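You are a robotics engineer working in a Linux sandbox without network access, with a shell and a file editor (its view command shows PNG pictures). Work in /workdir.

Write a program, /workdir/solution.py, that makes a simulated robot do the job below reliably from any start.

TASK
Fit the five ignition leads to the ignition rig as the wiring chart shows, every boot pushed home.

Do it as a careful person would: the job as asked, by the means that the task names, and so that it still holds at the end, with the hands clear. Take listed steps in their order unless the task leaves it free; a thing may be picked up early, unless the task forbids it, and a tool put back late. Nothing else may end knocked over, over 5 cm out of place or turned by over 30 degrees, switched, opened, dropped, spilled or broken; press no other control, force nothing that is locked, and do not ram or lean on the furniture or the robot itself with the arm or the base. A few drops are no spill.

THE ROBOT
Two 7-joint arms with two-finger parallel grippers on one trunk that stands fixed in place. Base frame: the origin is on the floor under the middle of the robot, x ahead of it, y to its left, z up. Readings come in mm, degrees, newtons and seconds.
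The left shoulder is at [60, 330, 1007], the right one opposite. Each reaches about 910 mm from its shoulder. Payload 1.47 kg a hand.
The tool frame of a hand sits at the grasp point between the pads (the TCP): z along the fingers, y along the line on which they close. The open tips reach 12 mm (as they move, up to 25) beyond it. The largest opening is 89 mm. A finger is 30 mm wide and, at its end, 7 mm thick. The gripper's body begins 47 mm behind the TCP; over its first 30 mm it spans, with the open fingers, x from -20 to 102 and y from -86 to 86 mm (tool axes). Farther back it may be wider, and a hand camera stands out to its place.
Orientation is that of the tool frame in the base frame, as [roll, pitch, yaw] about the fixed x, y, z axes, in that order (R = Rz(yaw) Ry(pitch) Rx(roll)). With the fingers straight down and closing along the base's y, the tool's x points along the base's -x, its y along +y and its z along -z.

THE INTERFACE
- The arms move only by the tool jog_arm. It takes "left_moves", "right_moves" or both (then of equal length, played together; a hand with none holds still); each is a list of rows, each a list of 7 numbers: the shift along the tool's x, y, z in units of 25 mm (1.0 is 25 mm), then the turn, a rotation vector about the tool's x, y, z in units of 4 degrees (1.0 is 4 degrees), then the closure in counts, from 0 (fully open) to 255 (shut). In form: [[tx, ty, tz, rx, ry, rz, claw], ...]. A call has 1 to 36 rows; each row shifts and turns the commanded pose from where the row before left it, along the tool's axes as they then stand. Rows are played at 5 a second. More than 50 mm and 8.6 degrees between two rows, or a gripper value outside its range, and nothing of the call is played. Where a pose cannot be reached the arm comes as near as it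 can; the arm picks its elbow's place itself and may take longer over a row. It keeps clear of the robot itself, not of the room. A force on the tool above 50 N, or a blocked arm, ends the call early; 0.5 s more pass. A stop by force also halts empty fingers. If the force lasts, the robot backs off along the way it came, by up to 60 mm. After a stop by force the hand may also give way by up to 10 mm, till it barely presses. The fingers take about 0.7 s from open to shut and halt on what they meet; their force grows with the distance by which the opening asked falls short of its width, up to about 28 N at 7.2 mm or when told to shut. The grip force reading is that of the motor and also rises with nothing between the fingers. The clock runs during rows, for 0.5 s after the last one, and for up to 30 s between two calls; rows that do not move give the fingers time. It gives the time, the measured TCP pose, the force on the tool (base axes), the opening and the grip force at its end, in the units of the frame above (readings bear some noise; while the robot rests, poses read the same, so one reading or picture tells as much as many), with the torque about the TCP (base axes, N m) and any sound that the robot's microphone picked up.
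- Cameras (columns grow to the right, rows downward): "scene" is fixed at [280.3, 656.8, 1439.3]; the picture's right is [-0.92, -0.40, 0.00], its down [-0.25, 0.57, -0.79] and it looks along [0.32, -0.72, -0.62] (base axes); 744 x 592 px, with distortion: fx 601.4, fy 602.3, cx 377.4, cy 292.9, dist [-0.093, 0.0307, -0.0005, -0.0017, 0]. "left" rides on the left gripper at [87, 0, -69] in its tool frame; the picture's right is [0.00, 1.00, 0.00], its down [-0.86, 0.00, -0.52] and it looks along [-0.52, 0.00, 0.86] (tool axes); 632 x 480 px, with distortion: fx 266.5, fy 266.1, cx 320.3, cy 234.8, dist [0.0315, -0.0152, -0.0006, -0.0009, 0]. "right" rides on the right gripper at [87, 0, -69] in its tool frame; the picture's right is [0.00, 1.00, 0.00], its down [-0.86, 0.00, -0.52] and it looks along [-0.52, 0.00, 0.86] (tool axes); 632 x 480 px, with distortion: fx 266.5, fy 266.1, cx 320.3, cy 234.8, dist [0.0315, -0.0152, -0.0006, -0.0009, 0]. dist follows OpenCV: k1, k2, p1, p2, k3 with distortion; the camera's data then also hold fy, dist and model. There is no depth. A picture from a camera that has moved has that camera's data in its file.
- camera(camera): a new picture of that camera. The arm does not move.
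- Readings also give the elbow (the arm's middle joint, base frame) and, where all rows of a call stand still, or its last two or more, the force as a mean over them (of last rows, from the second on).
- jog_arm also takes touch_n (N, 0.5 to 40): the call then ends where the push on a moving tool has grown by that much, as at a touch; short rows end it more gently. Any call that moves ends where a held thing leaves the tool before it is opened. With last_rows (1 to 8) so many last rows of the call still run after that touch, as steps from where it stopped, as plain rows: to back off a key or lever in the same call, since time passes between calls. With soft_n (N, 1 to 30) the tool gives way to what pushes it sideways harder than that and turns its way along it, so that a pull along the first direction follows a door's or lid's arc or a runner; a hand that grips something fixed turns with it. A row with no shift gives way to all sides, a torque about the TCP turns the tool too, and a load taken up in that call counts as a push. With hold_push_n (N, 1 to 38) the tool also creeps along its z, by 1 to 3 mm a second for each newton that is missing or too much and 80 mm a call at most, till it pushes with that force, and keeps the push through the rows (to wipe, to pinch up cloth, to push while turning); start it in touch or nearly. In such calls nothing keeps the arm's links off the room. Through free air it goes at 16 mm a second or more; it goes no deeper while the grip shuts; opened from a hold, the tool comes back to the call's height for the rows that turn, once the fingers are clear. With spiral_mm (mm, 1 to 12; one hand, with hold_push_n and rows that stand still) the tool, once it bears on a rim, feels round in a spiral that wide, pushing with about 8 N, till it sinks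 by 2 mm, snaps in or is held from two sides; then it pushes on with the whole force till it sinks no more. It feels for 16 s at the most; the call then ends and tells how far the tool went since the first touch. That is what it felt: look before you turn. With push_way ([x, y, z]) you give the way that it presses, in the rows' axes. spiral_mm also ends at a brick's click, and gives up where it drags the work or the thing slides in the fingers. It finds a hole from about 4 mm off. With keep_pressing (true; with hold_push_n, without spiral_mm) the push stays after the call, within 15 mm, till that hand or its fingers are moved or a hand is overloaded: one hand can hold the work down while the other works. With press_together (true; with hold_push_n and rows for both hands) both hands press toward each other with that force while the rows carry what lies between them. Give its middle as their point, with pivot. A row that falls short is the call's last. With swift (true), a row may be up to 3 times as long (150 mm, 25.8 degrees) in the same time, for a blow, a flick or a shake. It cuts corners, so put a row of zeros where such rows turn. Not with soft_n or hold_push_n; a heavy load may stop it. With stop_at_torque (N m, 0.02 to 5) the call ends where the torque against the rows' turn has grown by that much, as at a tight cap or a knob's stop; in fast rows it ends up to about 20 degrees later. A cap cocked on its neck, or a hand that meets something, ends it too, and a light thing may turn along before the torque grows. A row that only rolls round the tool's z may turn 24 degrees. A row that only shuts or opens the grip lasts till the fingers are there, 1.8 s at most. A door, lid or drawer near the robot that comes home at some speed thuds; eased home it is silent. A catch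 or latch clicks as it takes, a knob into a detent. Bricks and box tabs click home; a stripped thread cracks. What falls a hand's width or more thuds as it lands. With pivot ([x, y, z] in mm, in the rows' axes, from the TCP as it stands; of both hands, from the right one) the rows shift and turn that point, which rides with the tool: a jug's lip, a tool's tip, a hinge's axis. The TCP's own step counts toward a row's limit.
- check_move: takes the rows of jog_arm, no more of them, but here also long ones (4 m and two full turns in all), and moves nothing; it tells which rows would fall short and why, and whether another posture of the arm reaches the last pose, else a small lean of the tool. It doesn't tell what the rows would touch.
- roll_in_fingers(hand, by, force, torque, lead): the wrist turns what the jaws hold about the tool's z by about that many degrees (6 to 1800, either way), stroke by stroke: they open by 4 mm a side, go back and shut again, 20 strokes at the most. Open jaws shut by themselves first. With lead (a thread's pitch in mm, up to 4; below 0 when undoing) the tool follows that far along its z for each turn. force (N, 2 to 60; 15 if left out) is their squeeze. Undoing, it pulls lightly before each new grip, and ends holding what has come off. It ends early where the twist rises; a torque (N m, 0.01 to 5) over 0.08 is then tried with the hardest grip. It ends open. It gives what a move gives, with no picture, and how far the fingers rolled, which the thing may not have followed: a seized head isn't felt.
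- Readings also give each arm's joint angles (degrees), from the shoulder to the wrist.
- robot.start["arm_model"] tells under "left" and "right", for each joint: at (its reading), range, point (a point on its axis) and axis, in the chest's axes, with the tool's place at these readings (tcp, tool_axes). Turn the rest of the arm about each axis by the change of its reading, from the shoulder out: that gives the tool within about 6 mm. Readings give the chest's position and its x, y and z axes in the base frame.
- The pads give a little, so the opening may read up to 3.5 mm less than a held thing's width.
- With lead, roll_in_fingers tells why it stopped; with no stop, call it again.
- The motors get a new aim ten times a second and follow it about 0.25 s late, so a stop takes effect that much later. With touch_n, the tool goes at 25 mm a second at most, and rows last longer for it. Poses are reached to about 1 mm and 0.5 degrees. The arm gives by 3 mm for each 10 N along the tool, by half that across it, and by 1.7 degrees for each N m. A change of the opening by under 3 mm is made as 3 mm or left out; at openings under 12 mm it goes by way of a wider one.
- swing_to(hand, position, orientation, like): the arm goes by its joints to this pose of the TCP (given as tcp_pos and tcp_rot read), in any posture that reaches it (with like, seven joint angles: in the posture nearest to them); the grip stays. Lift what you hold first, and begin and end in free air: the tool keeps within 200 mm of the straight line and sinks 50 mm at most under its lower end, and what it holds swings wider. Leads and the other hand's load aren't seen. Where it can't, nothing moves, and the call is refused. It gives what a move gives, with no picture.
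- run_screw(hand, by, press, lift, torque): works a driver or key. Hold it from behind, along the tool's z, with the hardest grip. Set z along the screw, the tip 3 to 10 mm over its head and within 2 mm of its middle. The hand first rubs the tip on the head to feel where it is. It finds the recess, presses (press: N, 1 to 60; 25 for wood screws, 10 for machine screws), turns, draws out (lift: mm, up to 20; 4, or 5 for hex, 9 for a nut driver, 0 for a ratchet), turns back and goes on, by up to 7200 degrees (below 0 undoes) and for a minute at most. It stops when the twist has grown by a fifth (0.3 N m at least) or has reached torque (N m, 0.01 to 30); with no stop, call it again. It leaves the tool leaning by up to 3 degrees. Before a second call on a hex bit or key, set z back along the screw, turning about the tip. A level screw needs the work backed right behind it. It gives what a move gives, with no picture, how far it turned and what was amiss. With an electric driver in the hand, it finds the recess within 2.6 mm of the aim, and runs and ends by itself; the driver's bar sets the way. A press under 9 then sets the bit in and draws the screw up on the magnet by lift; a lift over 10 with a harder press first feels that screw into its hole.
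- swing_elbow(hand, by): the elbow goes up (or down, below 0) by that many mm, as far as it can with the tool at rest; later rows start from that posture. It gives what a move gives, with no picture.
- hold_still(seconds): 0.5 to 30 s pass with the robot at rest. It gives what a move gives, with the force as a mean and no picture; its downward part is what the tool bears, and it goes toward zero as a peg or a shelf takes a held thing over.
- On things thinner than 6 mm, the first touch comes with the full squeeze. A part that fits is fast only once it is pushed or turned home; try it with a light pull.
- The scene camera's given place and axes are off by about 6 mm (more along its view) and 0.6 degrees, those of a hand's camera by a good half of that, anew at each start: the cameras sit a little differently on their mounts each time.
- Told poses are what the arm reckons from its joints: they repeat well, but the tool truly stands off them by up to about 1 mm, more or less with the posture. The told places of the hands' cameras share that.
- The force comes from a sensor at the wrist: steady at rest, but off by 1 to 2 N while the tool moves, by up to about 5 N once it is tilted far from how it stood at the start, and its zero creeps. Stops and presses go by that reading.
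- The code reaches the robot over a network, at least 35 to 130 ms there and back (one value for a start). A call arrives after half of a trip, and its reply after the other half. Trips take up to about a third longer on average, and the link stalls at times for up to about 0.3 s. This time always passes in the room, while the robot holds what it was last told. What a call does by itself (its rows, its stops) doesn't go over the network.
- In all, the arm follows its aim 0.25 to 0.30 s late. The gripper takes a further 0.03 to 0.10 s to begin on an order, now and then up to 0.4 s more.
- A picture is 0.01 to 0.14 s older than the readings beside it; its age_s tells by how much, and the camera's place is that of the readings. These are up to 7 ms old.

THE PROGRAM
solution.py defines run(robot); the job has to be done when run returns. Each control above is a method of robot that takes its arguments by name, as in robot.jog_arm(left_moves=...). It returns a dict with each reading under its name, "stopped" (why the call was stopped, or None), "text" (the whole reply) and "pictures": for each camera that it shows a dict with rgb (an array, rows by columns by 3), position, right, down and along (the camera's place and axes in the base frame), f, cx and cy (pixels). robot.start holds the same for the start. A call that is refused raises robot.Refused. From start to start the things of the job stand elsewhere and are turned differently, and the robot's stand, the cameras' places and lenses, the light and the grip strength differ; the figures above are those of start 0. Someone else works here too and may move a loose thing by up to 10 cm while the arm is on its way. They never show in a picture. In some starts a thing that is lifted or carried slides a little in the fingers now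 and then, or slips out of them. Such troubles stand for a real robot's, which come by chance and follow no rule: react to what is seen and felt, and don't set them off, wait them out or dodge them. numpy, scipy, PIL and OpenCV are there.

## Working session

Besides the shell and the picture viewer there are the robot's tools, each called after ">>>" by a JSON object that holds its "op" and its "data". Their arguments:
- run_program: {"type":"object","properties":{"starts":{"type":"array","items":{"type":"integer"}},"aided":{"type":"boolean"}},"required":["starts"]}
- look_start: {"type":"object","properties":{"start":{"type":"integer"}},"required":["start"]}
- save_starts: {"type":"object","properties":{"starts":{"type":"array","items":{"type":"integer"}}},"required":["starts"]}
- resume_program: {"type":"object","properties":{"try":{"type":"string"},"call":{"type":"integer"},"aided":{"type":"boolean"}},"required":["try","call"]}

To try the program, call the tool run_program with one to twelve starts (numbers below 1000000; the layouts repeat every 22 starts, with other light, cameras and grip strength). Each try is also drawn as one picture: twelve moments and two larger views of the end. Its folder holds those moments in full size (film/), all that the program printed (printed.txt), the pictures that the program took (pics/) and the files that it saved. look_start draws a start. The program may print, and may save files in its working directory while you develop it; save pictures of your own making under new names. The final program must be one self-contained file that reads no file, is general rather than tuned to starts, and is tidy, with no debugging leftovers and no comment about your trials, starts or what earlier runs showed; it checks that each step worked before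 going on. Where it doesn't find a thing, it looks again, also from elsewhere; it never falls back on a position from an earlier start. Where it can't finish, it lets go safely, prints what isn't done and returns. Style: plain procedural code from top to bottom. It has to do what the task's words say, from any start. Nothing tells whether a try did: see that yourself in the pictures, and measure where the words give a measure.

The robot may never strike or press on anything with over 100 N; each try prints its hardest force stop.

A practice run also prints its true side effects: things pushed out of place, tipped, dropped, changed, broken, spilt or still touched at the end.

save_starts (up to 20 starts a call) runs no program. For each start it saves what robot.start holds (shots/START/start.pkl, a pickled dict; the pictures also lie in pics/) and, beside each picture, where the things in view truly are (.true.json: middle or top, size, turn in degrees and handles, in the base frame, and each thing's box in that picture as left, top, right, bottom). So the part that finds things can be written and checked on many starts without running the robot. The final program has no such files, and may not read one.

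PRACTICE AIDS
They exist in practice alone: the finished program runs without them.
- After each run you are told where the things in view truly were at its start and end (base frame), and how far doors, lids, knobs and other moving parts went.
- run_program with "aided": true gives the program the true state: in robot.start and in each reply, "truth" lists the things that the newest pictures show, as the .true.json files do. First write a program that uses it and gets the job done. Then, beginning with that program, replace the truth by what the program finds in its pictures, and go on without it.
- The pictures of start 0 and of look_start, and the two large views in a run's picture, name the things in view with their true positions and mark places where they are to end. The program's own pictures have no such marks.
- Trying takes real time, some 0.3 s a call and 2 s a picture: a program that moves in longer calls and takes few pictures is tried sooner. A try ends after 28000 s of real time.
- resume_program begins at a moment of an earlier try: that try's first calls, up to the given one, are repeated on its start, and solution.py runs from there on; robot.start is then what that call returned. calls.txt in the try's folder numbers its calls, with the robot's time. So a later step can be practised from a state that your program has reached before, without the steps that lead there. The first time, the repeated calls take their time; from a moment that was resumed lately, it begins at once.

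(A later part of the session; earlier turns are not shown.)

```bash
cd /workdir && cat src/c_rig.py src/d_chart.py src/e_leads.py; cat dev/sumlog.sh
```

```text
# ---------------------------------------------------------------- seeing the rig

def find_cap(view):
    """Where the rig's origin lies, judged by the distributor's round orange cap; None if that is not in view."""
    points = grid(np.arange(-240.0, 260.0, 3.0), np.arange(-340.0, 360.0, 3.0), [CAP_CENTRE[2]])
    red, green, blue = np.moveaxis(sample(view.rgb, project(view, points)) / bench_colour(view), -1, 0)
    orange = (red > 1.3 * green) & (red < 3.3 * green) & (red > 0.55) & (green < 1.9 * blue)
    x, y = np.mgrid[-63:64:3, -63:64:3]
    cap, around = np.hypot(x, y) < 38, (np.hypot(x, y) > 48) & (np.hypot(x, y) < 63) & (x > -10)
    score = cv2.filter2D(orange.astype(np.float32), -1, (cap / cap.sum() - around / around.sum()).astype(np.float32))
    return points[np.unravel_index(score.argmax(), score.shape)] - CAP_CENTRE if score.max() > 0.5 else None


def ring_match(view, socket, reach, cell):
    """How well the light ring round a socket's mouth fits at shifts (y, z) of up to reach."""
    inner, outer = (6.1, 7.4) if socket.isdigit() else (4.0, 5.2)
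    half, shifts = int((outer + 2.5) / cell), int(reach / cell)
    radius = np.hypot(*np.mgrid[-half:half + 1, -half:half + 1]) * cell
    disc = (radius < outer + 2.5).astype(np.float32)
    pattern = blurred(np.select([radius < inner, radius < outer], [0.1, 1.0], 0.3), 0.45 / cell)
    pattern = disc * (pattern - np.average(pattern, weights=disc))
    span = np.arange(-half - shifts, half + shifts + 1) * cell
    patch = sample(view.rgb, project(view, grid([0.0], SOCKETS[socket] + span, span)))
    grey = np.sqrt(patch[..., 1:].astype(np.float32).mean(-1) + 5.0)
    product, total, squares = (cv2.matchTemplate(image, kernel, cv2.TM_CCORR) for image, kernel in
                               ((grey, pattern / np.linalg.norm(pattern)), (grey, disc), (grey * grey, disc)))
    return product / np.sqrt(np.maximum(squares - total * total / disc.sum(), 0.02 * disc.sum()))


def best_shift(match, cell):
    peak = np.array(np.unravel_index(match.argmax(), match.shape))
    return np.r_[0.0, (peak - (len(match) - 1) / 2) * cell]


def find_rings(picture, error, rig, depths, headings=(0.0,)):
    """Pixels of the socket rings in a picture, and the rig's pose as this picture alone suggests it."""
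    sockets = [s for s in SOCKETS if in_picture(view_of(picture, error, rig), mouth(s), 25)]
    if not sockets:
        return {}, rig
    best, best_rig = -1.0, rig
    for depth, heading in itertools.product(depths, headings):
        trial = compose(rig, (depth * AHEAD, turn_about_z(heading)))
        view = view_of(picture, error, trial)
        total = sum(np.maximum(cv2.dilate(ring_match(view, s, 22.0, 0.6), np.ones((3, 3))), 0) ** 3 for s in sockets)
        if total.max() > best:
            best, best_rig = total.max(), compose(trial, (best_shift(total, 0.6), np.eye(3)))
    view, rings = view_of(picture, error, best_rig), {}
    for socket in sockets:
        match = ring_match(view, socket, 3.0, 0.2)
        if match.max() > 0.72 and np.abs(best_shift(match, 0.2)).max() < 2.9:
            rings[socket] = project(view, mouth(socket) + best_shift(match, 0.2))
    return rings, best_rig


def adjust(job, sightings):
    """Fit the rig's pose and the cameras' mounting errors to the rings seen. Gives the usual miss in pixels."""
    spread = np.tile([4.0, 4.0, 6.0, 0.4, 0.4, 0.4], 2)

    def misses(x):
        rows = []
        for hand, picture, rings in sightings:
            view = view_of(picture, x[4:10] if hand == "left" else x[10:], (x[:3], turn_about_z(x[3])))
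            rows += [project(view, mouth(s)) - pixel for s, pixel in rings.items()]
        return np.r_[np.ravel(rows) / 0.5, x[4:] / spread]

    start = np.r_[job.rig[0], heading_of(job.rig[1] @ AHEAD), job.camera_error["left"], job.camera_error["right"]]
    fit = least_squares(misses, start, loss="soft_l1", f_scale=1.5)
    job.rig = fit.x[:3], turn_about_z(fit.x[3])
    job.camera_error = {"left": fit.x[4:10], "right": fit.x[10:]}
    return 0.5 * float(np.median(np.abs(fit.fun[:-12])))


def kind_for(socket):
    return LONG if socket.isdigit() else SHORT


def standing_out(views, socket):
    """How far the boot in a socket stands out beyond home, judged by where its cable begins; None if there is none."""
    kind, view = kind_for(socket), min(views, key=lambda view: length(view.place - mouth(socket)))
    body = mouth(socket) + grid(np.arange(-28.0, -15.0), np.arange(-6.0, 7.0), [4.0])
    if sample(view.shares, project(view, body))[..., BROWN].mean() < 0.2:
        return None
    outs = np.arange(-8.0, 20.0, 0.25)
    top = mouth(socket) + CABLE.radius * unit((view.place - mouth(socket)) * [0.0, 1.0, 1.0])
    line = top + grid(kind.tail - kind.front - outs, [-1.5, 0.0, 1.5], [0.0])
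    colours = sample(view.rgb, project(view, line)).mean(1)
    change = length(colours - colours[:12].mean(0))
    return outs[np.argmax(change > 0.5 * change.max())]


def level_stretches(view, heading):
    """The ends (left, right) of the level red lines on a chart that stands behind the rig, turned by heading."""
    cell = 0.5
    sheet = grid([0.0], np.arange(380.0, -380.0, -cell), np.arange(80.0, -170.0, -cell)).transpose(1, 0, 2)
    axes = Rotation.from_euler("ZY", [heading, CHART_LEAN], degrees=True).as_matrix()
    pixels = project(view, CHART_CENTRE + sheet @ axes.T)
    red, green, blue = np.moveaxis(sample(view.rgb, pixels) / bench_colour(view), -1, 0).astype(np.float32)
    paper = cv2.morphologyEx(blue, cv2.MORPH_CLOSE, np.ones((15, 1)))
    ink = (paper > 0.7) & (green < 0.85 * paper) & (red > 1.25 * green) & (green < 1.3 * blue)
    level = cv2.morphologyEx(ink.astype(np.uint8), cv2.MORPH_OPEN, np.ones((1, 17)))
    level = cv2.morphologyEx(level, cv2.MORPH_CLOSE, np.ones((1, 29)))
    if 'save' in globals(): save('dbg%d' % heading, (level * 155 + ink * 100).astype(np.uint8))  #DEV
    return [(x * cell, (x + width) * cell) for x, y, width, height, _ in cv2.connectedComponentsWithStats(level)[2][1:]
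            if width * cell > 45 and height < 10 + 0.08 * width and ink[y:y + height, x:x + width].any(0).mean() > 0.85]


def wiring_in(view):
    """The pairs (tower, cylinder) that the chart's red wires join, or None if they cannot be made out.

    Each wire drops from a cylinder, runs level and rises to a tower. The chart is drawn to scale, so the ends
    of the level stretches have to be spaced like the sockets.
    """
    places = np.array([SOCKETS[socket] for socket in "1234ABCD"])
    for heading in (0.0, 7.0, -7.0, 14.0, -14.0):
        wires = level_stretches(view, heading)
        if len(wires) != 4:
            continue
        ends = np.sort(np.ravel(wires))
        miss = np.abs(np.polyval(np.polyfit(ends, places, 1), ends) - places).max()
        pairs = ["1234ABCD"[np.sum(ends < right)] + "1234ABCD"[np.sum(ends < left)] for left, right in wires]
        log('chart', heading, round(miss, 1), pairs)  #DEV
        if miss < 9.0 and all(tower.isalpha() and cylinder.isdigit() for tower, cylinder in pairs):
            return sorted(map(tuple, pairs))
    return None


# ---------------------------------------------------------------- seeing the leads

def bench_map(views):
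    """The colour shares on the bench as seen from above, each cell from the camera that is nearest over it."""
    points = grid(MAP_X, MAP_Y, [MAP_HEIGHT])
    shares, nearest = np.zeros(points.shape[:2] + (6,), np.float32), np.full(points.shape[:2], np.inf)
    for view in views:
        distance = np.where(in_picture(view, points, 2), length(points - view.place), np.inf)
        shares[distance < nearest] = sample(view.shares, project(view, points))[distance < nearest]
        nearest = np.minimum(distance, nearest)
    return shares


def cells_of(points):
    """Row and column of points on the map of the bench."""
    return (np.clip(np.rint(points[..., 0] - MAP_X[0]), 0, len(MAP_X) - 1).astype(int),
            np.clip(np.rint(points[..., 1] - MAP_Y[0]), 0, len(MAP_Y) - 1).astype(int))


def patch_mean(image, centres, headings, alongs, acrosses):
    """The mean of a map over points that are laid out along and across each heading from its centre."""
    offsets = grid(alongs, acrosses, [0.0]).reshape(-1, 3)
    points = (centres[..., None, :] + offsets[:, :1] * direction(headings)[..., None, :]
              + offsets[:, 1:2] * direction(headings + 90.0)[..., None, :])
    return image[cells_of(points)].mean(-1)


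def boot_scores(shares, kind, centres, headings):
    """How much the map looks like a boot of this kind at each place, up to about 1."""
    brown, cable = shares[..., BROWN], shares[..., RED] + shares[..., BLUE]
    body = np.linspace(kind.rear + 2, kind.front - 2, 7)
    nose = np.linspace(kind.front + 3, kind.front + 10, 3)
    neck = np.linspace(kind.tail + 2, kind.rear - 5, 2)
    brass = patch_mean(shares[..., BRASS], centres, headings, nose, [-1.5, 1.5])
    return (0.55 * patch_mean(brown, centres, headings, body, np.linspace(2.5 - kind.radius, kind.radius - 2.5, 3))
            + 0.12 * patch_mean(brown, centres, headings, neck, [-1.5, 1.5])
            + 0.18 * patch_mean(cable, centres, headings, kind.tail - np.array([3.0, 6.0, 10.0]), [-1.0, 1.0])
            + 0.15 * (brass if kind == SHORT else 1.0 - 2.0 * brass)
            - 0.25 * patch_mean(brown, centres, headings, nose, [-4.0, 0.0, 4.0])
            - 0.15 * patch_mean(brown, centres, headings, neck, [-7.5, 7.5])
            - 0.3 * patch_mean(brown, centres, headings, body, [-kind.radius - 2.5, kind.radius + 2.5]))


def find_boots(shares):
    """The loose boots on a map of the bench."""
    points = grid(MAP_X, MAP_Y, [MAP_HEIGHT])
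    solid = (cv2.blur(shares[..., BROWN], (9, 9)) > 0.4) & (cv2.blur(shares[..., BROWN], (51, 51)) < 0.7)
    solid &= (points[..., 0] < 5.0) | (points[..., 1] < -190.0) | (points[..., 1] > 395.0)
    centres, headings = points[::2, ::2][solid[::2, ::2]], np.arange(-180.0, 180.0, 6.0)
    scores = np.array([[boot_scores(shares, kind, centres, np.full(len(centres), heading)) for heading in headings]
                       for kind in (LONG, SHORT)])
    boots = []
    while scores.size and scores.max() > 0.62:
        kind, heading, centre = np.unravel_index(scores.argmax(), scores.shape)
        boot = SimpleNamespace(kind=(LONG, SHORT)[kind], centre=centres[centre].copy(), heading=headings[heading], pitch=0.0)
        boot.centre[2] = BENCH + boot.kind.radius
        behind = boot.kind.tail - np.arange(2.0, 9.0)
        boot.colour = max(CHANNEL, key=lambda colour: patch_mean(
            shares[..., CHANNEL[colour]], boot.centre, boot.heading, behind, [-1.0, 1.0]))
        boot.score = scores.max()  #DEV
        boots.append(boot)
        along, across, _ = ((centres - boot.centre) @ turn_about_z(boot.heading)).T
        scores[..., (along > boot.kind.tail) & (along < boot.kind.tip) & (np.abs(across) < 11)] = 0.0
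    return boots


def point_on(boot, along):
    return boot.centre + along * direction(boot.heading, boot.pitch)


def tail_of(boot):
    return point_on(boot, boot.kind.tail)


def trace_cable(shares, boot, others):
    """Follow a boot's cable along its shine. Gives the cheapest way (cost, path) to each other boot, and the path to none."""
    wanted, own = CABLE_LENGTH[boot.colour], shares[..., CHANNEL[boot.colour]]
    covered = np.clip(blurred(shares[..., :4].sum(-1), 1.3) - own, 0.0, 1.0)
    toll = 0.8 - 0.4 * own - 0.4 * shares[..., SHINE[boot.colour]] - 0.55 * covered
    bends = np.array([0.0, -3.5, 3.5, -8.0, 8.0, -14.0, 14.0])
    paths = tail_of(boot) + np.arange(-2.0, 3.0)[:, None, None] * direction(boot.heading + 90.0)
    headings, costs, ways = np.full(5, boot.heading + 180.0), np.zeros(5), [(np.inf, None)] * len(others)
    for count in range(1, int(wanted / PATH_STEP) + 10):
        headings = (headings[:, None] + bends).ravel()
        ends = np.repeat(paths[:, -1], len(bends), 0) + PATH_STEP * direction(headings)
        costs = (costs[:, None] + (bends / 25.0) ** 2).ravel() + toll[cells_of(ends)]
        order = np.argsort(costs)
        states = np.c_[ends[:, :2] / 2.0, headings / 10.0].round() @ [1e6, 1e3, 1.0]
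        best = order[np.sort(np.unique(states[order], return_index=True)[1])[:1000]]
        paths = np.concatenate([paths[best // len(bends)], ends[best, None]], 1)
        headings, costs = headings[best], costs[best]
        for index, other in enumerate(others):
            totals = (costs + ((count * PATH_STEP - wanted) / 8.0) ** 2 + (length(paths[:, -1] - tail_of(other)) / 5.0) ** 2
                      + (wrap(headings - other.heading) / 25.0) ** 2)
            if totals.min() < ways[index][0]:
                ways[index] = totals.min(), paths[totals.argmin()]
        if count == int(wanted / PATH_STEP):
            open_path = paths[0]
    return ways, open_path


def pair_up(shares, boots):
    """Group the boots into leads, each with its ends by their side and the path of its cable from left to right."""
    red = [boot for boot in boots if boot.colour == "red"]
    blue = sorted((boot for boot in boots if boot.colour == "blue" and boot.kind == SHORT), key=lambda boot: -boot.centre[1])
    split = 1 if len(blue) > 1 else sum(boot.heading > 0.0 for boot in blue)
    leads = []
    for lefts, rights in (([b for b in red if b.kind == LONG], [b for b in red if b.kind == SHORT]), (blue[:split], blue[split:])):
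        traced = [trace_cable(shares, boot, rights) for boot in lefts]
        costs = np.array([[min(cost, 60.0) for cost, _ in ways] for ways, _ in traced]).reshape(len(lefts), len(rights))
        partners = {row: column for row, column in zip(*linear_sum_assignment(costs)) if costs[row, column] < 60.0}
        for row, (boot, (ways, open_path)) in enumerate(zip(lefts, traced)):
            if row in partners:
                leads.append(SimpleNamespace(colour=boot.colour, ends={"left": boot, "right": rights[partners[row]]},
                                             path=ways[partners[row]][1]))
            else:
                leads.append(SimpleNamespace(colour=boot.colour, ends={"left": boot}, path=open_path))
        leads += [SimpleNamespace(colour=boot.colour, ends={"right": boot}, path=trace_cable(shares, boot, [])[1][::-1])
                  for column, boot in enumerate(rights) if column not in partners.values()]
    return leads


def points_of(lead):
    """Points all along a lead, its boots included."""
    boots = [point_on(boot, np.arange(boot.kind.tail, boot.kind.tip, PATH_STEP)[:, None]) for boot in lead.ends.values()]
    return np.vstack([lead.path] + boots)


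def distances(points, others):
    """How far each point lies from the nearest of the others, as seen from above."""
    return length(points[:, None, :2] - others[None, :, :2]).min(1)


def buried_length(shares, lead, leads):
    """How much of a lead's cable is hidden or shaded by the other leads; little for the one that lies on top."""
    dull = ramp(-shares[..., SHINE[lead.colour]][cells_of(lead.path)], -0.85, -0.4)
    near = [distances(lead.path, points_of(other)) < 13.0 for other in leads if other is not lead]
    return PATH_STEP * np.sum(dull * np.any(near, 0))


def outline(view, boot):
    """Points just inside and just outside the outline of a boot's brown rubber, as this view sees it."""
    kind, axis = boot.kind, direction(boot.heading, boot.pitch)
    across = unit(np.cross(axis, view.place - boot.centre))
    facing = np.cross(across, axis)
    sides = [(along, kind.radius - 0.5) for along in np.linspace(kind.rear + 2, kind.front - 2, 8)]
    sides += [(kind.tail + 2.5, 4.0), (kind.tail + 6.0, 4.3)]
    arcs = [(kind.front, kind.radius - 0.5, angle, 1.0) for angle in np.radians([-50, -33, -17, 0, 17, 33, 50])]
    arcs += [(kind.tail, CABLE.radius, angle, -1.0) for angle in np.radians([-40, -20, 0, 20, 40])]
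    rows = [(along * axis + sign * radius * across, sign * across) for along, radius in sides for sign in (-1, 1)]
    rows += [(along * axis + radius * (np.cos(angle) * facing + np.sin(angle) * across), sign * axis)
             for along, radius, angle, sign in arcs]
    points, normals = map(np.array, zip(*rows))
    return boot.centre + np.stack([points - 1.2 * normals, points + 1.2 * normals])


def refine_boot(views, boot):
    """The boot's pose that fits its outline best in all these views, with the quality of that fit up to 1."""
    def placed(x):
        return SimpleNamespace(kind=boot.kind, colour=boot.colour, centre=boot.centre + x[:3],
                               heading=boot.heading + 2.0 * x[3], pitch=boot.pitch + 2.0 * x[4])

    def misfit(x, images):
        total = 0.0
        for view, image in zip(views, images):
            inside, outside = sample(image, project(view, outline(view, placed(x))))
            total += np.mean(inside - outside) / len(views)
        return 0.0005 * (x[2] ** 2 + x[4] ** 2) - total

    x = np.zeros(5)
    for sigma, reach in ((3.0, 3.0), (0.8, 1.0)):
        images = [blurred(view.shares[..., BROWN], sigma) for view in views]
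        fit = minimize(misfit, x, args=(images,), method="Nelder-Mead",
                       options={"initial_simplex": np.vstack([x, x + reach * np.eye(5)]), "xatol": 0.05, "fatol": 0.001})
        x = fit.x
    return placed(x), -fit.fun
#!/bin/bash
# usage: sumlog run
grep -E "^STEP|SETBACK|SHIFT|INSERT|MISSED|TAUT|UNPLUG|REFUSED" /workdir/runs/$1/log.txt | sed -E "s/\{'left': //; s/'right': //" | cut -c1-${2:-130}
```

>>> {"op": "run_program", "data": {"starts": [66,67,68,69,70,71,72,73,74,75,76,77], "aided": true}}

```text
start 66: the program ran to its end; ended at 746 s after 460 calls; force stops 0; side effects: none; picture: runs/016_start66/film.png
truly, at the start (base frame, mm): plug lead middle [474.0, -155.0, 744.0]; long boot middle [478.0, 119.0, 748.0], turned -1.0 degrees; short boot middle [464.0, -418.0, 747.0], turned -1.0 degrees; plug lead middle [520.0, -17.0, 744.0]; long boot middle [524.0, 257.0, 748.0], turned -1.0 degrees; short boot middle [511.0, -280.0, 747.0], turned -1.0 degrees; plug lead middle [602.0, 28.0, 744.0]; long boot middle [628.0, 301.0, 748.0], turned -6.0 degrees; short boot middle [571.0, -234.0, 747.0], turned -6.0 degrees; plug lead middle [687.0, -169.0, 744.0]; long boot middle [672.0, 104.0, 748.0], turned -4.0 degrees; short boot middle [726.0, -430.0, 747.0], turned 9.0 degrees; coil lead middle [681.0, -192.0, 746.0]; short boot middle [705.0, -25.0, 747.0], turned -9.0 degrees; short boot middle [646.0, -357.0, 747.0], turned 168.0 degrees
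truly, at the end (base frame, mm): plug lead middle [578.0, 24.0, 782.0]; long boot middle [707.0, 160.0, 798.0], turned -92.0 degrees; short boot middle [710.0, -105.0, 798.0], turned 91.0 degrees; plug lead middle [570.0, -50.0, 772.0]; long boot middle [707.0, 40.0, 798.0], turned -90.0 degrees; short boot middle [710.0, -135.0, 798.0], turned 90.0 degrees; plug lead middle [589.0, -63.0, 782.0]; long boot middle [706.0, 100.0, 798.0], turned -89.0 degrees; short boot middle [710.0, -225.0, 798.0], turned 90.0 degrees; plug lead middle [571.0, -108.0, 769.0]; long boot middle [706.0, -20.0, 798.0], turned -90.0 degrees; short boot middle [710.0, -195.0, 798.0], turned 93.0 degrees; coil lead middle [621.0, -236.0, 795.0]; short boot middle [710.0, -165.0, 798.0], turned -90.0 degrees; short boot middle [710.0, -305.0, 798.0], turned -87.0 degrees; box of valve collets middle [630.0, -670.0, 756.0], turned -90.0 degrees
8 steps; missing []

start 67: the program ran to its end; ended at 936 s after 581 calls; force stops 0; side effects: ignition coil lead a on the floor; ignition coil lead b on the floor; picture: runs/016_start67/film.png
truly, at the start (base frame, mm): plug lead middle [424.0, 30.0, 744.0]; long boot middle [429.0, 304.0, 748.0], turned -2.0 degrees; short boot middle [413.0, -233.0, 747.0], turned -2.0 degrees; plug lead middle [477.0, -20.0, 744.0]; long boot middle [473.0, 254.0, 748.0], turned 0.0 degrees; short boot middle [476.0, -284.0, 747.0], turned 0.0 degrees; plug lead middle [519.0, 0.0, 744.0]; long boot middle [516.0, 274.0, 748.0], turned 0.0 degrees; short boot middle [516.0, -264.0, 747.0], turned 0.0 degrees; plug lead middle [597.0, -121.0, 744.0]; long boot middle [623.0, 152.0, 748.0], turned -7.0 degrees; short boot middle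 [570.0, -383.0, 747.0], turned -5.0 degrees; coil lead middle [583.0, -197.0, 747.0]; short boot middle [490.0, -59.0, 753.0], turned 41.0 degrees; short boot middle [636.0, -355.0, 747.0], turned -167.0 degrees
truly, at the end (base frame, mm): plug lead middle [527.0, 74.0, 780.0]; long boot middle [656.0, 210.0, 798.0], turned -88.0 degrees; short boot middle [660.0, -55.0, 798.0], turned 91.0 degrees; plug lead middle [520.0, 0.0, 772.0]; long boot middle [657.0, 90.0, 798.0], turned -89.0 degrees; short boot middle [660.0, -85.0, 798.0], turned 92.0 degrees; plug lead middle [540.0, -14.0, 782.0]; long boot middle [657.0, 150.0, 798.0], turned -89.0 degrees; short boot middle [660.0, -175.0, 798.0], turned 92.0 degrees; plug lead middle [521.0, -60.0, 769.0]; long boot middle [657.0, 30.0, 798.0], turned -88.0 degrees; short boot middle [660.0, -145.0, 798.0], turned 94.0 degrees; coil lead middle [165.0, -244.0, 6.0]; short boot middle [270.0, -113.0, 9.0], turned -50.0 degrees; short boot middle [60.0, -376.0, 9.0], turned 144.0 degrees; box of valve collets middle [580.0, -620.0, 756.0], turned -90.0 degrees
17 steps; missing ['coil', 'middle'] ['a finger came down on something', 'the lead slipped out of the right hand', 'the blue lead cannot be taken', 'the blue lead cannot be taken', 'the blue lead cannot be taken', 'the blue lead cannot be taken', 'the blue lead cannot be taken', 'the blue lead cannot be taken', 'the blue lead cannot be taken', 'the blue lead cannot be taken']

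start 68: the program ran to its end; ended at 989 s after 624 calls; force stops 1, the hardest at 51 N; side effects: none; picture: runs/016_start68/film.png
truly, at the start (base frame, mm): plug lead middle [321.0, 38.0, 744.0]; long boot middle [321.0, 312.0, 748.0], turned -1.0 degrees; short boot middle [315.0, -225.0, 747.0], turned -1.0 degrees; plug lead middle [463.0, -100.0, 746.0]; long boot middle [441.0, 172.0, 749.0], turned 7.0 degrees; short boot middle [455.0, -363.0, 747.0], turned -1.0 degrees; plug lead middle [484.0, 85.0, 744.0]; long boot middle [517.0, 357.0, 748.0], turned -5.0 degrees; short boot middle [472.0, -177.0, 752.0], turned 16.0 degrees; plug lead middle [416.0, 0.0, 744.0]; long boot middle [403.0, 274.0, 748.0], turned 2.0 degrees; short boot middle [424.0, -263.0, 747.0], turned 4.0 degrees; coil lead middle [486.0, -104.0, 744.0]; short boot middle [497.0, 64.0, 747.0], turned -4.0 degrees; short boot middle [472.0, -272.0, 747.0], turned -4.0 degrees
truly, at the end (base frame, mm): plug lead middle [419.0, 0.0, 772.0]; long boot middle [557.0, 90.0, 798.0], turned -88.0 degrees; short boot middle [560.0, -85.0, 798.0], turned 92.0 degrees; plug lead middle [420.0, -54.0, 769.0]; long boot middle [557.0, 30.0, 798.0], turned -90.0 degrees; short boot middle [560.0, -145.0, 798.0], turned 95.0 degrees; plug lead middle [440.0, -14.0, 782.0]; long boot middle [557.0, 150.0, 798.0], turned -89.0 degrees; short boot middle [560.0, -175.0, 798.0], turned 91.0 degrees; plug lead middle [428.0, 75.0, 781.0]; long boot middle [557.0, 210.0, 798.0], turned -91.0 degrees; short boot middle [560.0, -55.0, 798.0], turned 90.0 degrees; coil lead middle [471.0, -186.0, 793.0]; short boot middle [560.0, -115.0, 798.0], turned -90.0 degrees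; short boot middle [560.0, -255.0, 798.0], turned 88.0 degrees; box of valve collets middle [480.0, -620.0, 756.0], turned -90.0 degrees
11 steps; missing [] ['the lead slipped out of the right hand', 'stopped in row 20 (left hand): the force', 'the lead slipped out of the right hand']

start 69: the program ran to its end; ended at 883 s after 582 calls; force stops 0; side effects: none; picture: runs/016_start69/film.png
truly, at the start (base frame, mm): plug lead middle [316.0, 24.0, 744.0]; long boot middle [319.0, 298.0, 748.0], turned -1.0 degrees; short boot middle [307.0, -239.0, 747.0], turned -1.0 degrees; plug lead middle [491.0, -82.0, 744.0]; long boot middle [502.0, 192.0, 748.0], turned -3.0 degrees; short boot middle [474.0, -345.0, 747.0], turned -3.0 degrees; plug lead middle [392.0, 32.0, 744.0]; long boot middle [413.0, 305.0, 748.0], turned -5.0 degrees; short boot middle [366.0, -231.0, 747.0], turned -5.0 degrees; plug lead middle [445.0, 28.0, 744.0]; long boot middle [460.0, 301.0, 748.0], turned -4.0 degrees; short boot middle [425.0, -235.0, 747.0], turned -4.0 degrees; coil lead middle [524.0, -132.0, 744.0]; short boot middle [525.0, 36.0, 747.0], turned -1.0 degrees; short boot middle [520.0, -301.0, 747.0], turned -1.0 degrees
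truly, at the end (base frame, mm): plug lead middle [428.0, 124.0, 780.0]; long boot middle [557.0, 260.0, 798.0], turned -87.0 degrees; short boot middle [560.0, -5.0, 798.0], turned 91.0 degrees; plug lead middle [421.0, -6.0, 769.0]; long boot middle [557.0, 80.0, 798.0], turned -89.0 degrees; short boot middle [560.0, -96.0, 798.0], turned 94.0 degrees; plug lead middle [440.0, 36.0, 782.0]; long boot middle [557.0, 200.0, 798.0], turned -89.0 degrees; short boot middle [560.0, -125.0, 798.0], turned 91.0 degrees; plug lead middle [419.0, 50.0, 772.0]; long boot middle [557.0, 140.0, 798.0], turned -89.0 degrees; short boot middle [560.0, -35.0, 798.0], turned 91.0 degrees; coil lead middle [471.0, -136.0, 793.0]; short boot middle [560.0, -65.0, 798.0], turned -89.0 degrees; short boot middle [560.0, -205.0, 798.0], turned 90.0 degrees; box of valve collets middle [480.0, -570.0, 756.0], turned -90.0 degrees
9 steps; missing [] ['the lead slipped out of the right hand']

start 70: the program ran to its end; ended at 912 s after 584 calls; force stops 0; side effects: none; picture: runs/016_start70/film.png
truly, at the start (base frame, mm): plug lead middle [338.0, 107.0, 744.0]; long boot middle [319.0, 381.0, 748.0], turned 3.0 degrees; short boot middle [351.0, -156.0, 747.0], turned 3.0 degrees; plug lead middle [448.0, -65.0, 744.0]; long boot middle [489.0, 206.0, 748.0], turned -9.0 degrees; short boot middle [388.0, -321.0, 747.0], turned -17.0 degrees; plug lead middle [403.0, 75.0, 744.0]; long boot middle [391.0, 348.0, 748.0], turned 2.0 degrees; short boot middle [410.0, -189.0, 747.0], turned 2.0 degrees; plug lead middle [455.0, 8.0, 747.0]; long boot middle [438.0, 279.0, 748.0], turned -2.0 degrees; short boot middle [541.0, -235.0, 749.0], turned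 24.0 degrees; coil lead middle [527.0, -88.0, 744.0]; short boot middle [533.0, 80.0, 747.0], turned -3.0 degrees; short boot middle [518.0, -257.0, 748.0], turned -2.0 degrees
truly, at the end (base frame, mm): plug lead middle [427.0, 124.0, 782.0]; long boot middle [556.0, 260.0, 798.0], turned -92.0 degrees; short boot middle [560.0, -5.0, 798.0], turned 91.0 degrees; plug lead middle [440.0, 36.0, 783.0]; long boot middle [556.0, 200.0, 798.0], turned -89.0 degrees; short boot middle [560.0, -125.0, 798.0], turned 90.0 degrees; plug lead middle [421.0, -11.0, 769.0]; long boot middle [557.0, 80.0, 798.0], turned -89.0 degrees; short boot middle [560.0, -96.0, 798.0], turned 93.0 degrees; plug lead middle [419.0, 48.0, 772.0]; long boot middle [557.0, 140.0, 798.0], turned -89.0 degrees; short boot middle [559.0, -35.0, 798.0], turned 91.0 degrees; coil lead middle [471.0, -136.0, 793.0]; short boot middle [560.0, -65.0, 798.0], turned -89.0 degrees; short boot middle [560.0, -205.0, 798.0], turned 91.0 degrees; box of valve collets middle [480.0, -570.0, 756.0], turned -90.0 degrees
8 steps; missing []

start 71: the program ran to its end; ended at 1124 s after 741 calls; force stops 0; side effects: none; picture: runs/016_start71/film.png
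truly, at the start (base frame, mm): plug lead middle [333.0, 61.0, 744.0]; long boot middle [331.0, 335.0, 748.0], turned 0.0 degrees; short boot middle [328.0, -202.0, 747.0], turned 0.0 degrees; plug lead middle [474.0, 204.0, 745.0]; long boot middle [411.0, 471.0, 748.0], turned 13.0 degrees; short boot middle [523.0, -55.0, 754.0], turned 10.0 degrees; plug lead middle [522.0, 5.0, 744.0]; long boot middle [486.0, 277.0, 748.0], turned 8.0 degrees; short boot middle [554.0, -256.0, 747.0], turned 9.0 degrees; plug lead middle [436.0, 101.0, 744.0]; long boot middle [454.0, 374.0, 749.0], turned -10.0 degrees; short boot middle [420.0, -162.0, 747.0], turned -3.0 degrees; coil lead middle [507.0, -70.0, 747.0]; short boot middle [554.0, 92.0, 748.0], turned 169.0 degrees; short boot middle [483.0, -236.0, 747.0], turned -5.0 degrees
truly, at the end (base frame, mm): plug lead middle [420.0, 42.0, 769.0]; long boot middle [556.0, 130.0, 798.0], turned -89.0 degrees; short boot middle [559.0, -46.0, 798.0], turned 94.0 degrees; plug lead middle [427.0, 175.0, 781.0]; long boot middle [556.0, 310.0, 798.0], turned -92.0 degrees; short boot middle [560.0, 45.0, 798.0], turned 91.0 degrees; plug lead middle [419.0, 98.0, 772.0]; long boot middle [556.0, 190.0, 798.0], turned -89.0 degrees; short boot middle [560.0, 15.0, 798.0], turned 93.0 degrees; plug lead middle [437.0, 86.0, 783.0]; long boot middle [557.0, 250.0, 798.0], turned -91.0 degrees; short boot middle [559.0, -75.0, 798.0], turned -91.0 degrees; coil lead middle [470.0, -86.0, 796.0]; short boot middle [559.0, -15.0, 798.0], turned -90.0 degrees; short boot middle [560.0, -155.0, 799.0], turned -86.0 degrees; box of valve collets middle [480.0, -520.0, 756.0], turned -90.0 degrees
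11 steps; missing [] ['the boot did not go into socket coil', 'an arm fell short of its goal']

start 72: the program ran to its end; ended at 1950 s after 1180 calls; force stops 0; side effects: none; picture: runs/016_start72/film.png
truly, at the start (base frame, mm): plug lead middle [488.0, -86.0, 744.0]; long boot middle [554.0, 181.0, 750.0], turned 175.0 degrees; short boot middle [430.0, -343.0, 750.0], turned -177.0 degrees; plug lead middle [407.0, 33.0, 744.0]; long boot middle [392.0, 307.0, 748.0], turned 3.0 degrees; short boot middle [416.0, -230.0, 747.0], turned 3.0 degrees; plug lead middle [465.0, -1.0, 744.0]; long boot middle [465.0, 273.0, 748.0], turned -1.0 degrees; short boot middle [445.0, -263.0, 754.0], turned 7.0 degrees; plug lead middle [464.0, -15.0, 748.0]; long boot middle [485.0, 257.0, 748.0], turned 171.0 degrees; short boot middle [487.0, -276.0, 747.0], turned -173.0 degrees; coil lead middle [586.0, -110.0, 744.0]; short boot middle [583.0, 58.0, 747.0], turned 1.0 degrees; short boot middle [587.0, -279.0, 747.0], turned 1.0 degrees
truly, at the end (base frame, mm): plug lead middle [469.0, 0.0, 775.0]; long boot middle [607.0, 90.0, 798.0], turned 92.0 degrees; short boot middle [610.0, -85.0, 798.0], turned -88.0 degrees; plug lead middle [471.0, -52.0, 770.0]; long boot middle [606.0, 30.0, 798.0], turned -90.0 degrees; short boot middle [610.0, -145.0, 797.0], turned 96.0 degrees; plug lead middle [478.0, 75.0, 780.0]; long boot middle [607.0, 210.0, 798.0], turned -90.0 degrees; short boot middle [610.0, -55.0, 798.0], turned 91.0 degrees; plug lead middle [488.0, -15.0, 783.0]; long boot middle [606.0, 149.0, 798.0], turned 92.0 degrees; short boot middle [610.0, -175.0, 798.0], turned -87.0 degrees; coil lead middle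 [521.0, -186.0, 792.0]; short boot middle [610.0, -115.0, 798.0], turned -89.0 degrees; short boot middle [610.0, -255.0, 797.0], turned 97.0 degrees; box of valve collets middle [530.0, -620.0, 756.0], turned -90.0 degrees
17 steps; missing [] ['an arm fell short of its goal', 'the boot did not go into socket 4', 'the lead slipped out of the right hand', 'an arm fell short of its goal', 'the lead does not lie free', 'the lead does not lie free', 'the fingers missed the lead', 'an arm fell short of its goal', 'an arm fell short of its goal', 'an arm fell short of its goal', 'an arm fell short of its goal']

start 73: the program ran to its end; ended at 913 s after 567 calls; force stops 0; side effects: none; picture: runs/016_start73/film.png
truly, at the start (base frame, mm): plug lead middle [326.0, 87.0, 744.0]; long boot middle [321.0, 361.0, 748.0], turned 0.0 degrees; short boot middle [325.0, -176.0, 747.0], turned 0.0 degrees; plug lead middle [375.0, 71.0, 744.0]; long boot middle [370.0, 345.0, 748.0], turned 0.0 degrees; short boot middle [374.0, -192.0, 747.0], turned 0.0 degrees; plug lead middle [463.0, -8.0, 744.0]; long boot middle [476.0, 266.0, 748.0], turned -3.0 degrees; short boot middle [445.0, -271.0, 747.0], turned -3.0 degrees; plug lead middle [534.0, 31.0, 744.0]; long boot middle [521.0, 305.0, 748.0], turned 2.0 degrees; short boot middle [541.0, -232.0, 747.0], turned 2.0 degrees; coil lead middle [508.0, -61.0, 744.0]; short boot middle [518.0, 108.0, 747.0], turned -4.0 degrees; short boot middle [494.0, -229.0, 747.0], turned -4.0 degrees
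truly, at the end (base frame, mm): plug lead middle [428.0, 174.0, 782.0]; long boot middle [557.0, 310.0, 798.0], turned -91.0 degrees; short boot middle [560.0, 45.0, 798.0], turned 91.0 degrees; plug lead middle [439.0, 88.0, 782.0]; long boot middle [556.0, 250.0, 798.0], turned -88.0 degrees; short boot middle [560.0, -75.0, 798.0], turned 90.0 degrees; plug lead middle [420.0, 100.0, 770.0]; long boot middle [556.0, 190.0, 798.0], turned -89.0 degrees; short boot middle [560.0, 15.0, 798.0], turned 90.0 degrees; plug lead middle [429.0, 54.0, 770.0]; long boot middle [556.0, 130.0, 798.0], turned -90.0 degrees; short boot middle [560.0, -45.0, 798.0], turned 92.0 degrees; coil lead middle [470.0, -87.0, 793.0]; short boot middle [560.0, -15.0, 798.0], turned -89.0 degrees; short boot middle [559.0, -155.0, 799.0], turned 85.0 degrees; box of valve collets middle [480.0, -520.0, 756.0], turned -90.0 degrees
8 steps; missing [] ['the lead slipped out of the right hand']

start 74: the program ran to its end; ended at 777 s after 507 calls; force stops 0; side effects: none; picture: runs/016_start74/film.png
truly, at the start (base frame, mm): plug lead middle [462.0, 93.0, 745.0]; long boot middle [468.0, 365.0, 748.0], turned -4.0 degrees; short boot middle [433.0, -166.0, 748.0], turned -15.0 degrees; plug lead middle [462.0, 3.0, 749.0]; long boot middle [449.0, 276.0, 754.0], turned -167.0 degrees; short boot middle [463.0, -260.0, 747.0], turned 2.0 degrees; plug lead middle [515.0, 0.0, 744.0]; long boot middle [515.0, 273.0, 748.0], turned -1.0 degrees; short boot middle [510.0, -264.0, 747.0], turned -1.0 degrees; plug lead middle [561.0, 102.0, 744.0]; long boot middle [556.0, 375.0, 748.0], turned 0.0 degrees; short boot middle [560.0, -162.0, 747.0], turned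 0.0 degrees; coil lead middle [608.0, -43.0, 744.0]; short boot middle [582.0, 124.0, 747.0], turned 8.0 degrees; short boot middle [631.0, -210.0, 747.0], turned 8.0 degrees
truly, at the end (base frame, mm): plug lead middle [535.0, 93.0, 787.0]; long boot middle [657.0, 210.0, 798.0], turned -90.0 degrees; short boot middle [660.0, -55.0, 798.0], turned -92.0 degrees; plug lead middle [550.0, -8.0, 786.0]; long boot middle [657.0, 150.0, 798.0], turned 89.0 degrees; short boot middle [660.0, -175.0, 798.0], turned 90.0 degrees; plug lead middle [519.0, -1.0, 771.0]; long boot middle [656.0, 90.0, 798.0], turned -89.0 degrees; short boot middle [660.0, -85.0, 798.0], turned 91.0 degrees; plug lead middle [521.0, -59.0, 769.0]; long boot middle [657.0, 30.0, 798.0], turned -89.0 degrees; short boot middle [660.0, -146.0, 798.0], turned 92.0 degrees; coil lead middle [571.0, -186.0, 793.0]; short boot middle [660.0, -115.0, 798.0], turned -90.0 degrees; short boot middle [660.0, -255.0, 798.0], turned 88.0 degrees; box of valve collets middle [580.0, -620.0, 756.0], turned -90.0 degrees
7 steps; missing []

start 75: the program ran to its end; ended at 924 s after 572 calls; force stops 0; side effects: ignition lead a on the floor; picture: runs/016_start75/film.png
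truly, at the start (base frame, mm): plug lead middle [374.0, 72.0, 744.0]; long boot middle [382.0, 346.0, 748.0], turned -2.0 degrees; short boot middle [361.0, -192.0, 747.0], turned -2.0 degrees; plug lead middle [416.0, 49.0, 744.0]; long boot middle [424.0, 323.0, 748.0], turned -2.0 degrees; short boot middle [402.0, -214.0, 747.0], turned -2.0 degrees; plug lead middle [468.0, 140.0, 744.0]; long boot middle [480.0, 414.0, 748.0], turned -3.0 degrees; short boot middle [450.0, -123.0, 747.0], turned -3.0 degrees; plug lead middle [538.0, -64.0, 748.0]; long boot middle [505.0, 208.0, 748.0], turned 8.0 degrees; short boot middle [546.0, -327.0, 749.0], turned -179.0 degrees; coil lead middle [549.0, -5.0, 745.0]; short boot middle [577.0, 160.0, 747.0], turned -8.0 degrees; short boot middle [494.0, -164.0, 748.0], turned 156.0 degrees
truly, at the end (base frame, mm): plug lead middle [469.0, 49.0, 774.0]; long boot middle [606.0, 140.0, 798.0], turned -89.0 degrees; short boot middle [610.0, -35.0, 798.0], turned 94.0 degrees; plug lead middle [489.0, 36.0, 785.0]; long boot middle [607.0, 200.0, 798.0], turned -89.0 degrees; short boot middle [610.0, -125.0, 798.0], turned 90.0 degrees; plug lead middle [284.0, -302.0, 11.0]; short boot middle [127.0, -188.0, 58.0], turned -116.0 degrees; plug lead middle [469.0, -11.0, 771.0]; long boot middle [607.0, 80.0, 798.0], turned -92.0 degrees; short boot middle [610.0, -95.0, 797.0], turned -89.0 degrees; coil lead middle [435.0, -343.0, 745.0]; short boot middle [481.0, -181.0, 748.0], turned -16.0 degrees; short boot middle [380.0, -503.0, 747.0], turned 161.0 degrees; box of valve collets middle [530.0, -570.0, 756.0], turned -90.0 degrees; box of hose clips middle [430.0, -600.0, 760.0], turned -90.0 degrees
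17 steps; missing ['1', 'A', 'coil', 'middle'] ['the boot did not go into socket 1', 'no red lead can be taken', 'no red lead can be taken', 'no red lead can be taken', 'no red lead can be taken', 'no red lead can be taken', 'no red lead can be taken', 'no red lead can be taken', 'no red lead can be taken', 'no red lead can be taken', 'no red lead can be taken', 'no red lead can be taken', 'no red lead can be taken']

start 76: the program ran to its end; ended at 1332 s after 851 calls; force stops 0; side effects: none; picture: runs/016_start76/film.png
truly, at the start (base frame, mm): plug lead middle [421.0, 149.0, 744.0]; long boot middle [417.0, 423.0, 748.0], turned 0.0 degrees; short boot middle [418.0, -115.0, 747.0], turned 0.0 degrees; plug lead middle [503.0, 2.0, 744.0]; long boot middle [477.0, 275.0, 748.0], turned 5.0 degrees; short boot middle [540.0, -260.0, 747.0], turned 10.0 degrees; plug lead middle [558.0, 66.0, 746.0]; long boot middle [603.0, 329.0, 748.0], turned 0.0 degrees; short boot middle [420.0, -149.0, 748.0], turned -55.0 degrees; plug lead middle [583.0, -14.0, 746.0]; long boot middle [538.0, 256.0, 748.0], turned 7.0 degrees; short boot middle [626.0, -274.0, 747.0], turned 10.0 degrees; coil lead middle [617.0, 18.0, 748.0]; short boot middle [640.0, 185.0, 747.0], turned 178.0 degrees; short boot middle [574.0, -144.0, 748.0], turned -20.0 degrees
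truly, at the end (base frame, mm): plug lead middle [520.0, 46.0, 771.0]; long boot middle [657.0, 130.0, 798.0], turned -89.0 degrees; short boot middle [660.0, -46.0, 798.0], turned 92.0 degrees; plug lead middle [528.0, 175.0, 780.0]; long boot middle [656.0, 310.0, 798.0], turned -92.0 degrees; short boot middle [660.0, 45.0, 798.0], turned 91.0 degrees; plug lead middle [543.0, 86.0, 770.0]; long boot middle [656.0, 250.0, 798.0], turned -90.0 degrees; short boot middle [659.0, -75.0, 798.0], turned 90.0 degrees; plug lead middle [519.0, 99.0, 774.0]; long boot middle [657.0, 190.0, 798.0], turned -89.0 degrees; short boot middle [660.0, 15.0, 798.0], turned 90.0 degrees; coil lead middle [571.0, -86.0, 795.0]; short boot middle [660.0, -15.0, 798.0], turned -90.0 degrees; short boot middle [660.0, -155.0, 798.0], turned -88.0 degrees; box of valve collets middle [580.0, -520.0, 756.0], turned -90.0 degrees
17 steps; missing [] ['the boot did not go into socket 4', 'an arm fell short of its goal', 'the fingers missed the lead', 'the fingers missed the lead', 'the fingers missed the lead', 'the fingers missed the lead', 'the fingers missed the lead', 'the fingers missed the lead']

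start 77: the program ran to its end; ended at 1496 s after 900 calls; force stops 0; side effects: none; picture: runs/016_start77/film.png
truly, at the start (base frame, mm): plug lead middle [472.0, 15.0, 744.0]; long boot middle [465.0, 288.0, 748.0], turned 1.0 degrees; short boot middle [474.0, -249.0, 747.0], turned 1.0 degrees; plug lead middle [583.0, 107.0, 746.0]; long boot middle [634.0, 375.0, 748.0], turned -11.0 degrees; short boot middle [503.0, -144.0, 748.0], turned -30.0 degrees; plug lead middle [548.0, 40.0, 744.0]; long boot middle [548.0, 314.0, 748.0], turned -1.0 degrees; short boot middle [557.0, -224.0, 747.0], turned 5.0 degrees; plug lead middle [607.0, -72.0, 744.0]; long boot middle [636.0, 200.0, 748.0], turned -7.0 degrees; short boot middle [574.0, -334.0, 747.0], turned -7.0 degrees; coil lead middle [666.0, -54.0, 744.0]; short boot middle [650.0, 114.0, 747.0], turned 5.0 degrees; short boot middle [679.0, -222.0, 747.0], turned 5.0 degrees
truly, at the end (base frame, mm): plug lead middle [569.0, 0.0, 771.0]; long boot middle [706.0, 90.0, 798.0], turned -89.0 degrees; short boot middle [710.0, -85.0, 797.0], turned 93.0 degrees; plug lead middle [589.0, -13.0, 781.0]; long boot middle [706.0, 150.0, 798.0], turned -88.0 degrees; short boot middle [710.0, -175.0, 798.0], turned 90.0 degrees; plug lead middle [577.0, 74.0, 781.0]; long boot middle [706.0, 210.0, 798.0], turned -91.0 degrees; short boot middle [710.0, -55.0, 798.0], turned 91.0 degrees; plug lead middle [570.0, -61.0, 769.0]; long boot middle [706.0, 30.0, 798.0], turned -89.0 degrees; short boot middle [710.0, -146.0, 798.0], turned 95.0 degrees; coil lead middle [621.0, -184.0, 797.0]; short boot middle [710.0, -255.0, 798.0], turned 87.0 degrees; short boot middle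 [709.0, -115.0, 798.0], turned -91.0 degrees; box of valve collets middle [630.0, -620.0, 756.0], turned -90.0 degrees
16 steps; missing [] ['the lead slipped out of the right hand', 'an arm fell short of its goal', 'the boot did not go into socket coil', 'an arm fell short of its goal', 'an arm fell short of its goal', 'the boot did not go into socket coil']
```

```bash
cd /workdir && for s in 67 75; do echo == $s; dev/sumlog.sh 016_start$s 170; done; ls runs/016_start66 | head -20
```

```text
== 67
STEP red 4 C 0 t 63.2
   SHIFT 3.7 right blue 8.0 [ -34.  -240.   -51.2] -> [-150.  -460.   -59.2] -97 42
STEP red 4 C 0 t 122.6
   TAUT 463.5 471.4 True
   INSERT C 0.0 [ 1.6 -0.4  0.7] [-2.   1.7 -4.9]
   MISSED 4 0.0
   MISSED 4 -3.0
   INSERT 4 3.0 [2.3 0.4 0.9] [-1.4 -2.2 -3.8]
STEP red 3 B 0 t 252.0
SETBACK a finger came down on something
STEP red 3 B 0 t 308.0
   TAUT 459.9 470.3 True
   INSERT B 0.0 [ 1.3 -0.3  1.1] [-2.3  1.5 -3.9]
   INSERT 3 0.0 [2.7 0.2 0.1] [-2.5 -1.4 -3.5]
STEP red 2 D 0 t 416.0
   SHIFT 1.1 left red 9.0 [-152.   384.   -50.2] -> [-140.   430.   -59.2] 80 -20
STEP red 2 D 0 t 463.3
   TAUT 463.1 470.6 True
   INSERT D 0.0 [ 0.7 -0.3 -0.7] [-3.3  1.5 -3.5]
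   INSERT 2 0.0 [2.4 0.3 0.4] [-2.2 -1.5 -2.8]
STEP red 1 A 0 t 564.5
   TAUT 463.6 472.1 True
   INSERT A 0.0 [ 2.  -0.1  0.8] [-2.9  0.7 -2.9]
   INSERT 1 0.0 [ 2.4 -0.3 -0.9] [-2.5 -0.4 -2.3]
STEP blue middle coil 0 t 666.2
   INSERT middle 0.0 [ 2.3 -0.4  1. ] [-3.8  0.8 -4. ]
STEP blue middle coil 1 t 734.9
SETBACK the lead slipped out of the right hand
STEP blue middle coil 1 t 784.1
   UNPLUG middle
STEP blue middle coil 0 t 840.3
SETBACK the blue lead cannot be taken
STEP blue middle coil 0 t 854.0
SETBACK the blue lead cannot be taken
STEP blue middle coil 0 t 867.8
SETBACK the blue lead cannot be taken
STEP blue middle coil 0 t 881.6
SETBACK the blue lead cannot be taken
STEP blue middle coil 0 t 895.4
SETBACK the blue lead cannot be taken
STEP blue middle coil 0 t 909.1
SETBACK the blue lead cannot be taken
STEP blue middle coil 0 t 922.6
SETBACK the blue lead cannot be taken
STEP blue middle coil 0 t 936.2
SETBACK the blue lead cannot be taken
== 75
STEP red 4 C 0 t 65.7
   TAUT 463.0 470.9 True
   INSERT C 0.0 [ 1.4 -0.3 -1.3] [-4.4  2.5 -3.5]
   INSERT 4 0.0 [ 2.3 -0.5  0.9] [-5.1 -0.3 -2.3]
STEP red 3 B 0 t 191.2
   TAUT 461.5 470.5 True
   INSERT B 0.0 [ 0.9 -0.4  0.7] [-1.4  2.5 -3.4]
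   INSERT 3 0.0 [ 0.7 -0.   0.8] [-2.1 -1.4 -4.8]
STEP red 2 D 0 t 310.3
   SHIFT 2.1 right blue 8.0 [-126.  -100.   -51.2] -> [-240.  -440.   -59.2] -109 -8
STEP red 2 D 0 t 377.4
   TAUT 460.8 469.1 True
   INSERT D 0.0 [ 1.4 -0.3  0.6] [-5.5  1.3 -2.4]
   INSERT 2 0.0 [ 2.2 -0.1  0.7] [-2.2 -1.2 -3. ]
STEP red 1 A 0 t 494.5
   TAUT 461.6 470.7 True
   INSERT A 0.0 [ 0.8 -0.3  0.8] [-2.8  1.9 -4. ]
   MISSED 1 0.0
   MISSED 1 -3.0
   MISSED 1 3.0
   MISSED 1 -6.0
   MISSED 1 6.0
SETBACK the boot did not go into socket 1
STEP red 1 A 1 t 688.1
   UNPLUG A
STEP red 1 A 0 t 747.1
SETBACK no red lead can be taken
STEP red 1 A 0 t 762.9
SETBACK no red lead can be taken
STEP red 1 A 0 t 778.9
SETBACK no red lead can be taken
STEP red 1 A 0 t 794.9
SETBACK no red lead can be taken
STEP red 1 A 0 t 810.8
SETBACK no red lead can be taken
STEP red 1 A 0 t 827.1
SETBACK no red lead can be taken
STEP red 1 A 0 t 843.1
SETBACK no red lead can be taken
STEP red 1 A 0 t 859.4
SETBACK no red lead can be taken
STEP red 1 A 0 t 875.2
SETBACK no red lead can be taken
STEP red 1 A 0 t 891.4
SETBACK no red lead can be taken
STEP red 1 A 0 t 908.0
SETBACK no red lead can be taken
STEP red 1 A 0 t 924.1
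SETBACK no red lead can be taken
calls.txt
film
film.png
log.txt
pics
printed.txt
snap001.pkl
snap002.pkl
snap003.pkl
snap004.pkl
snap005.pkl
snap006.pkl
snap007.pkl
snap008.pkl
snap009.pkl
snap010.pkl
snap011.pkl
snap012.pkl
snap013.pkl
snap014.pkl
```

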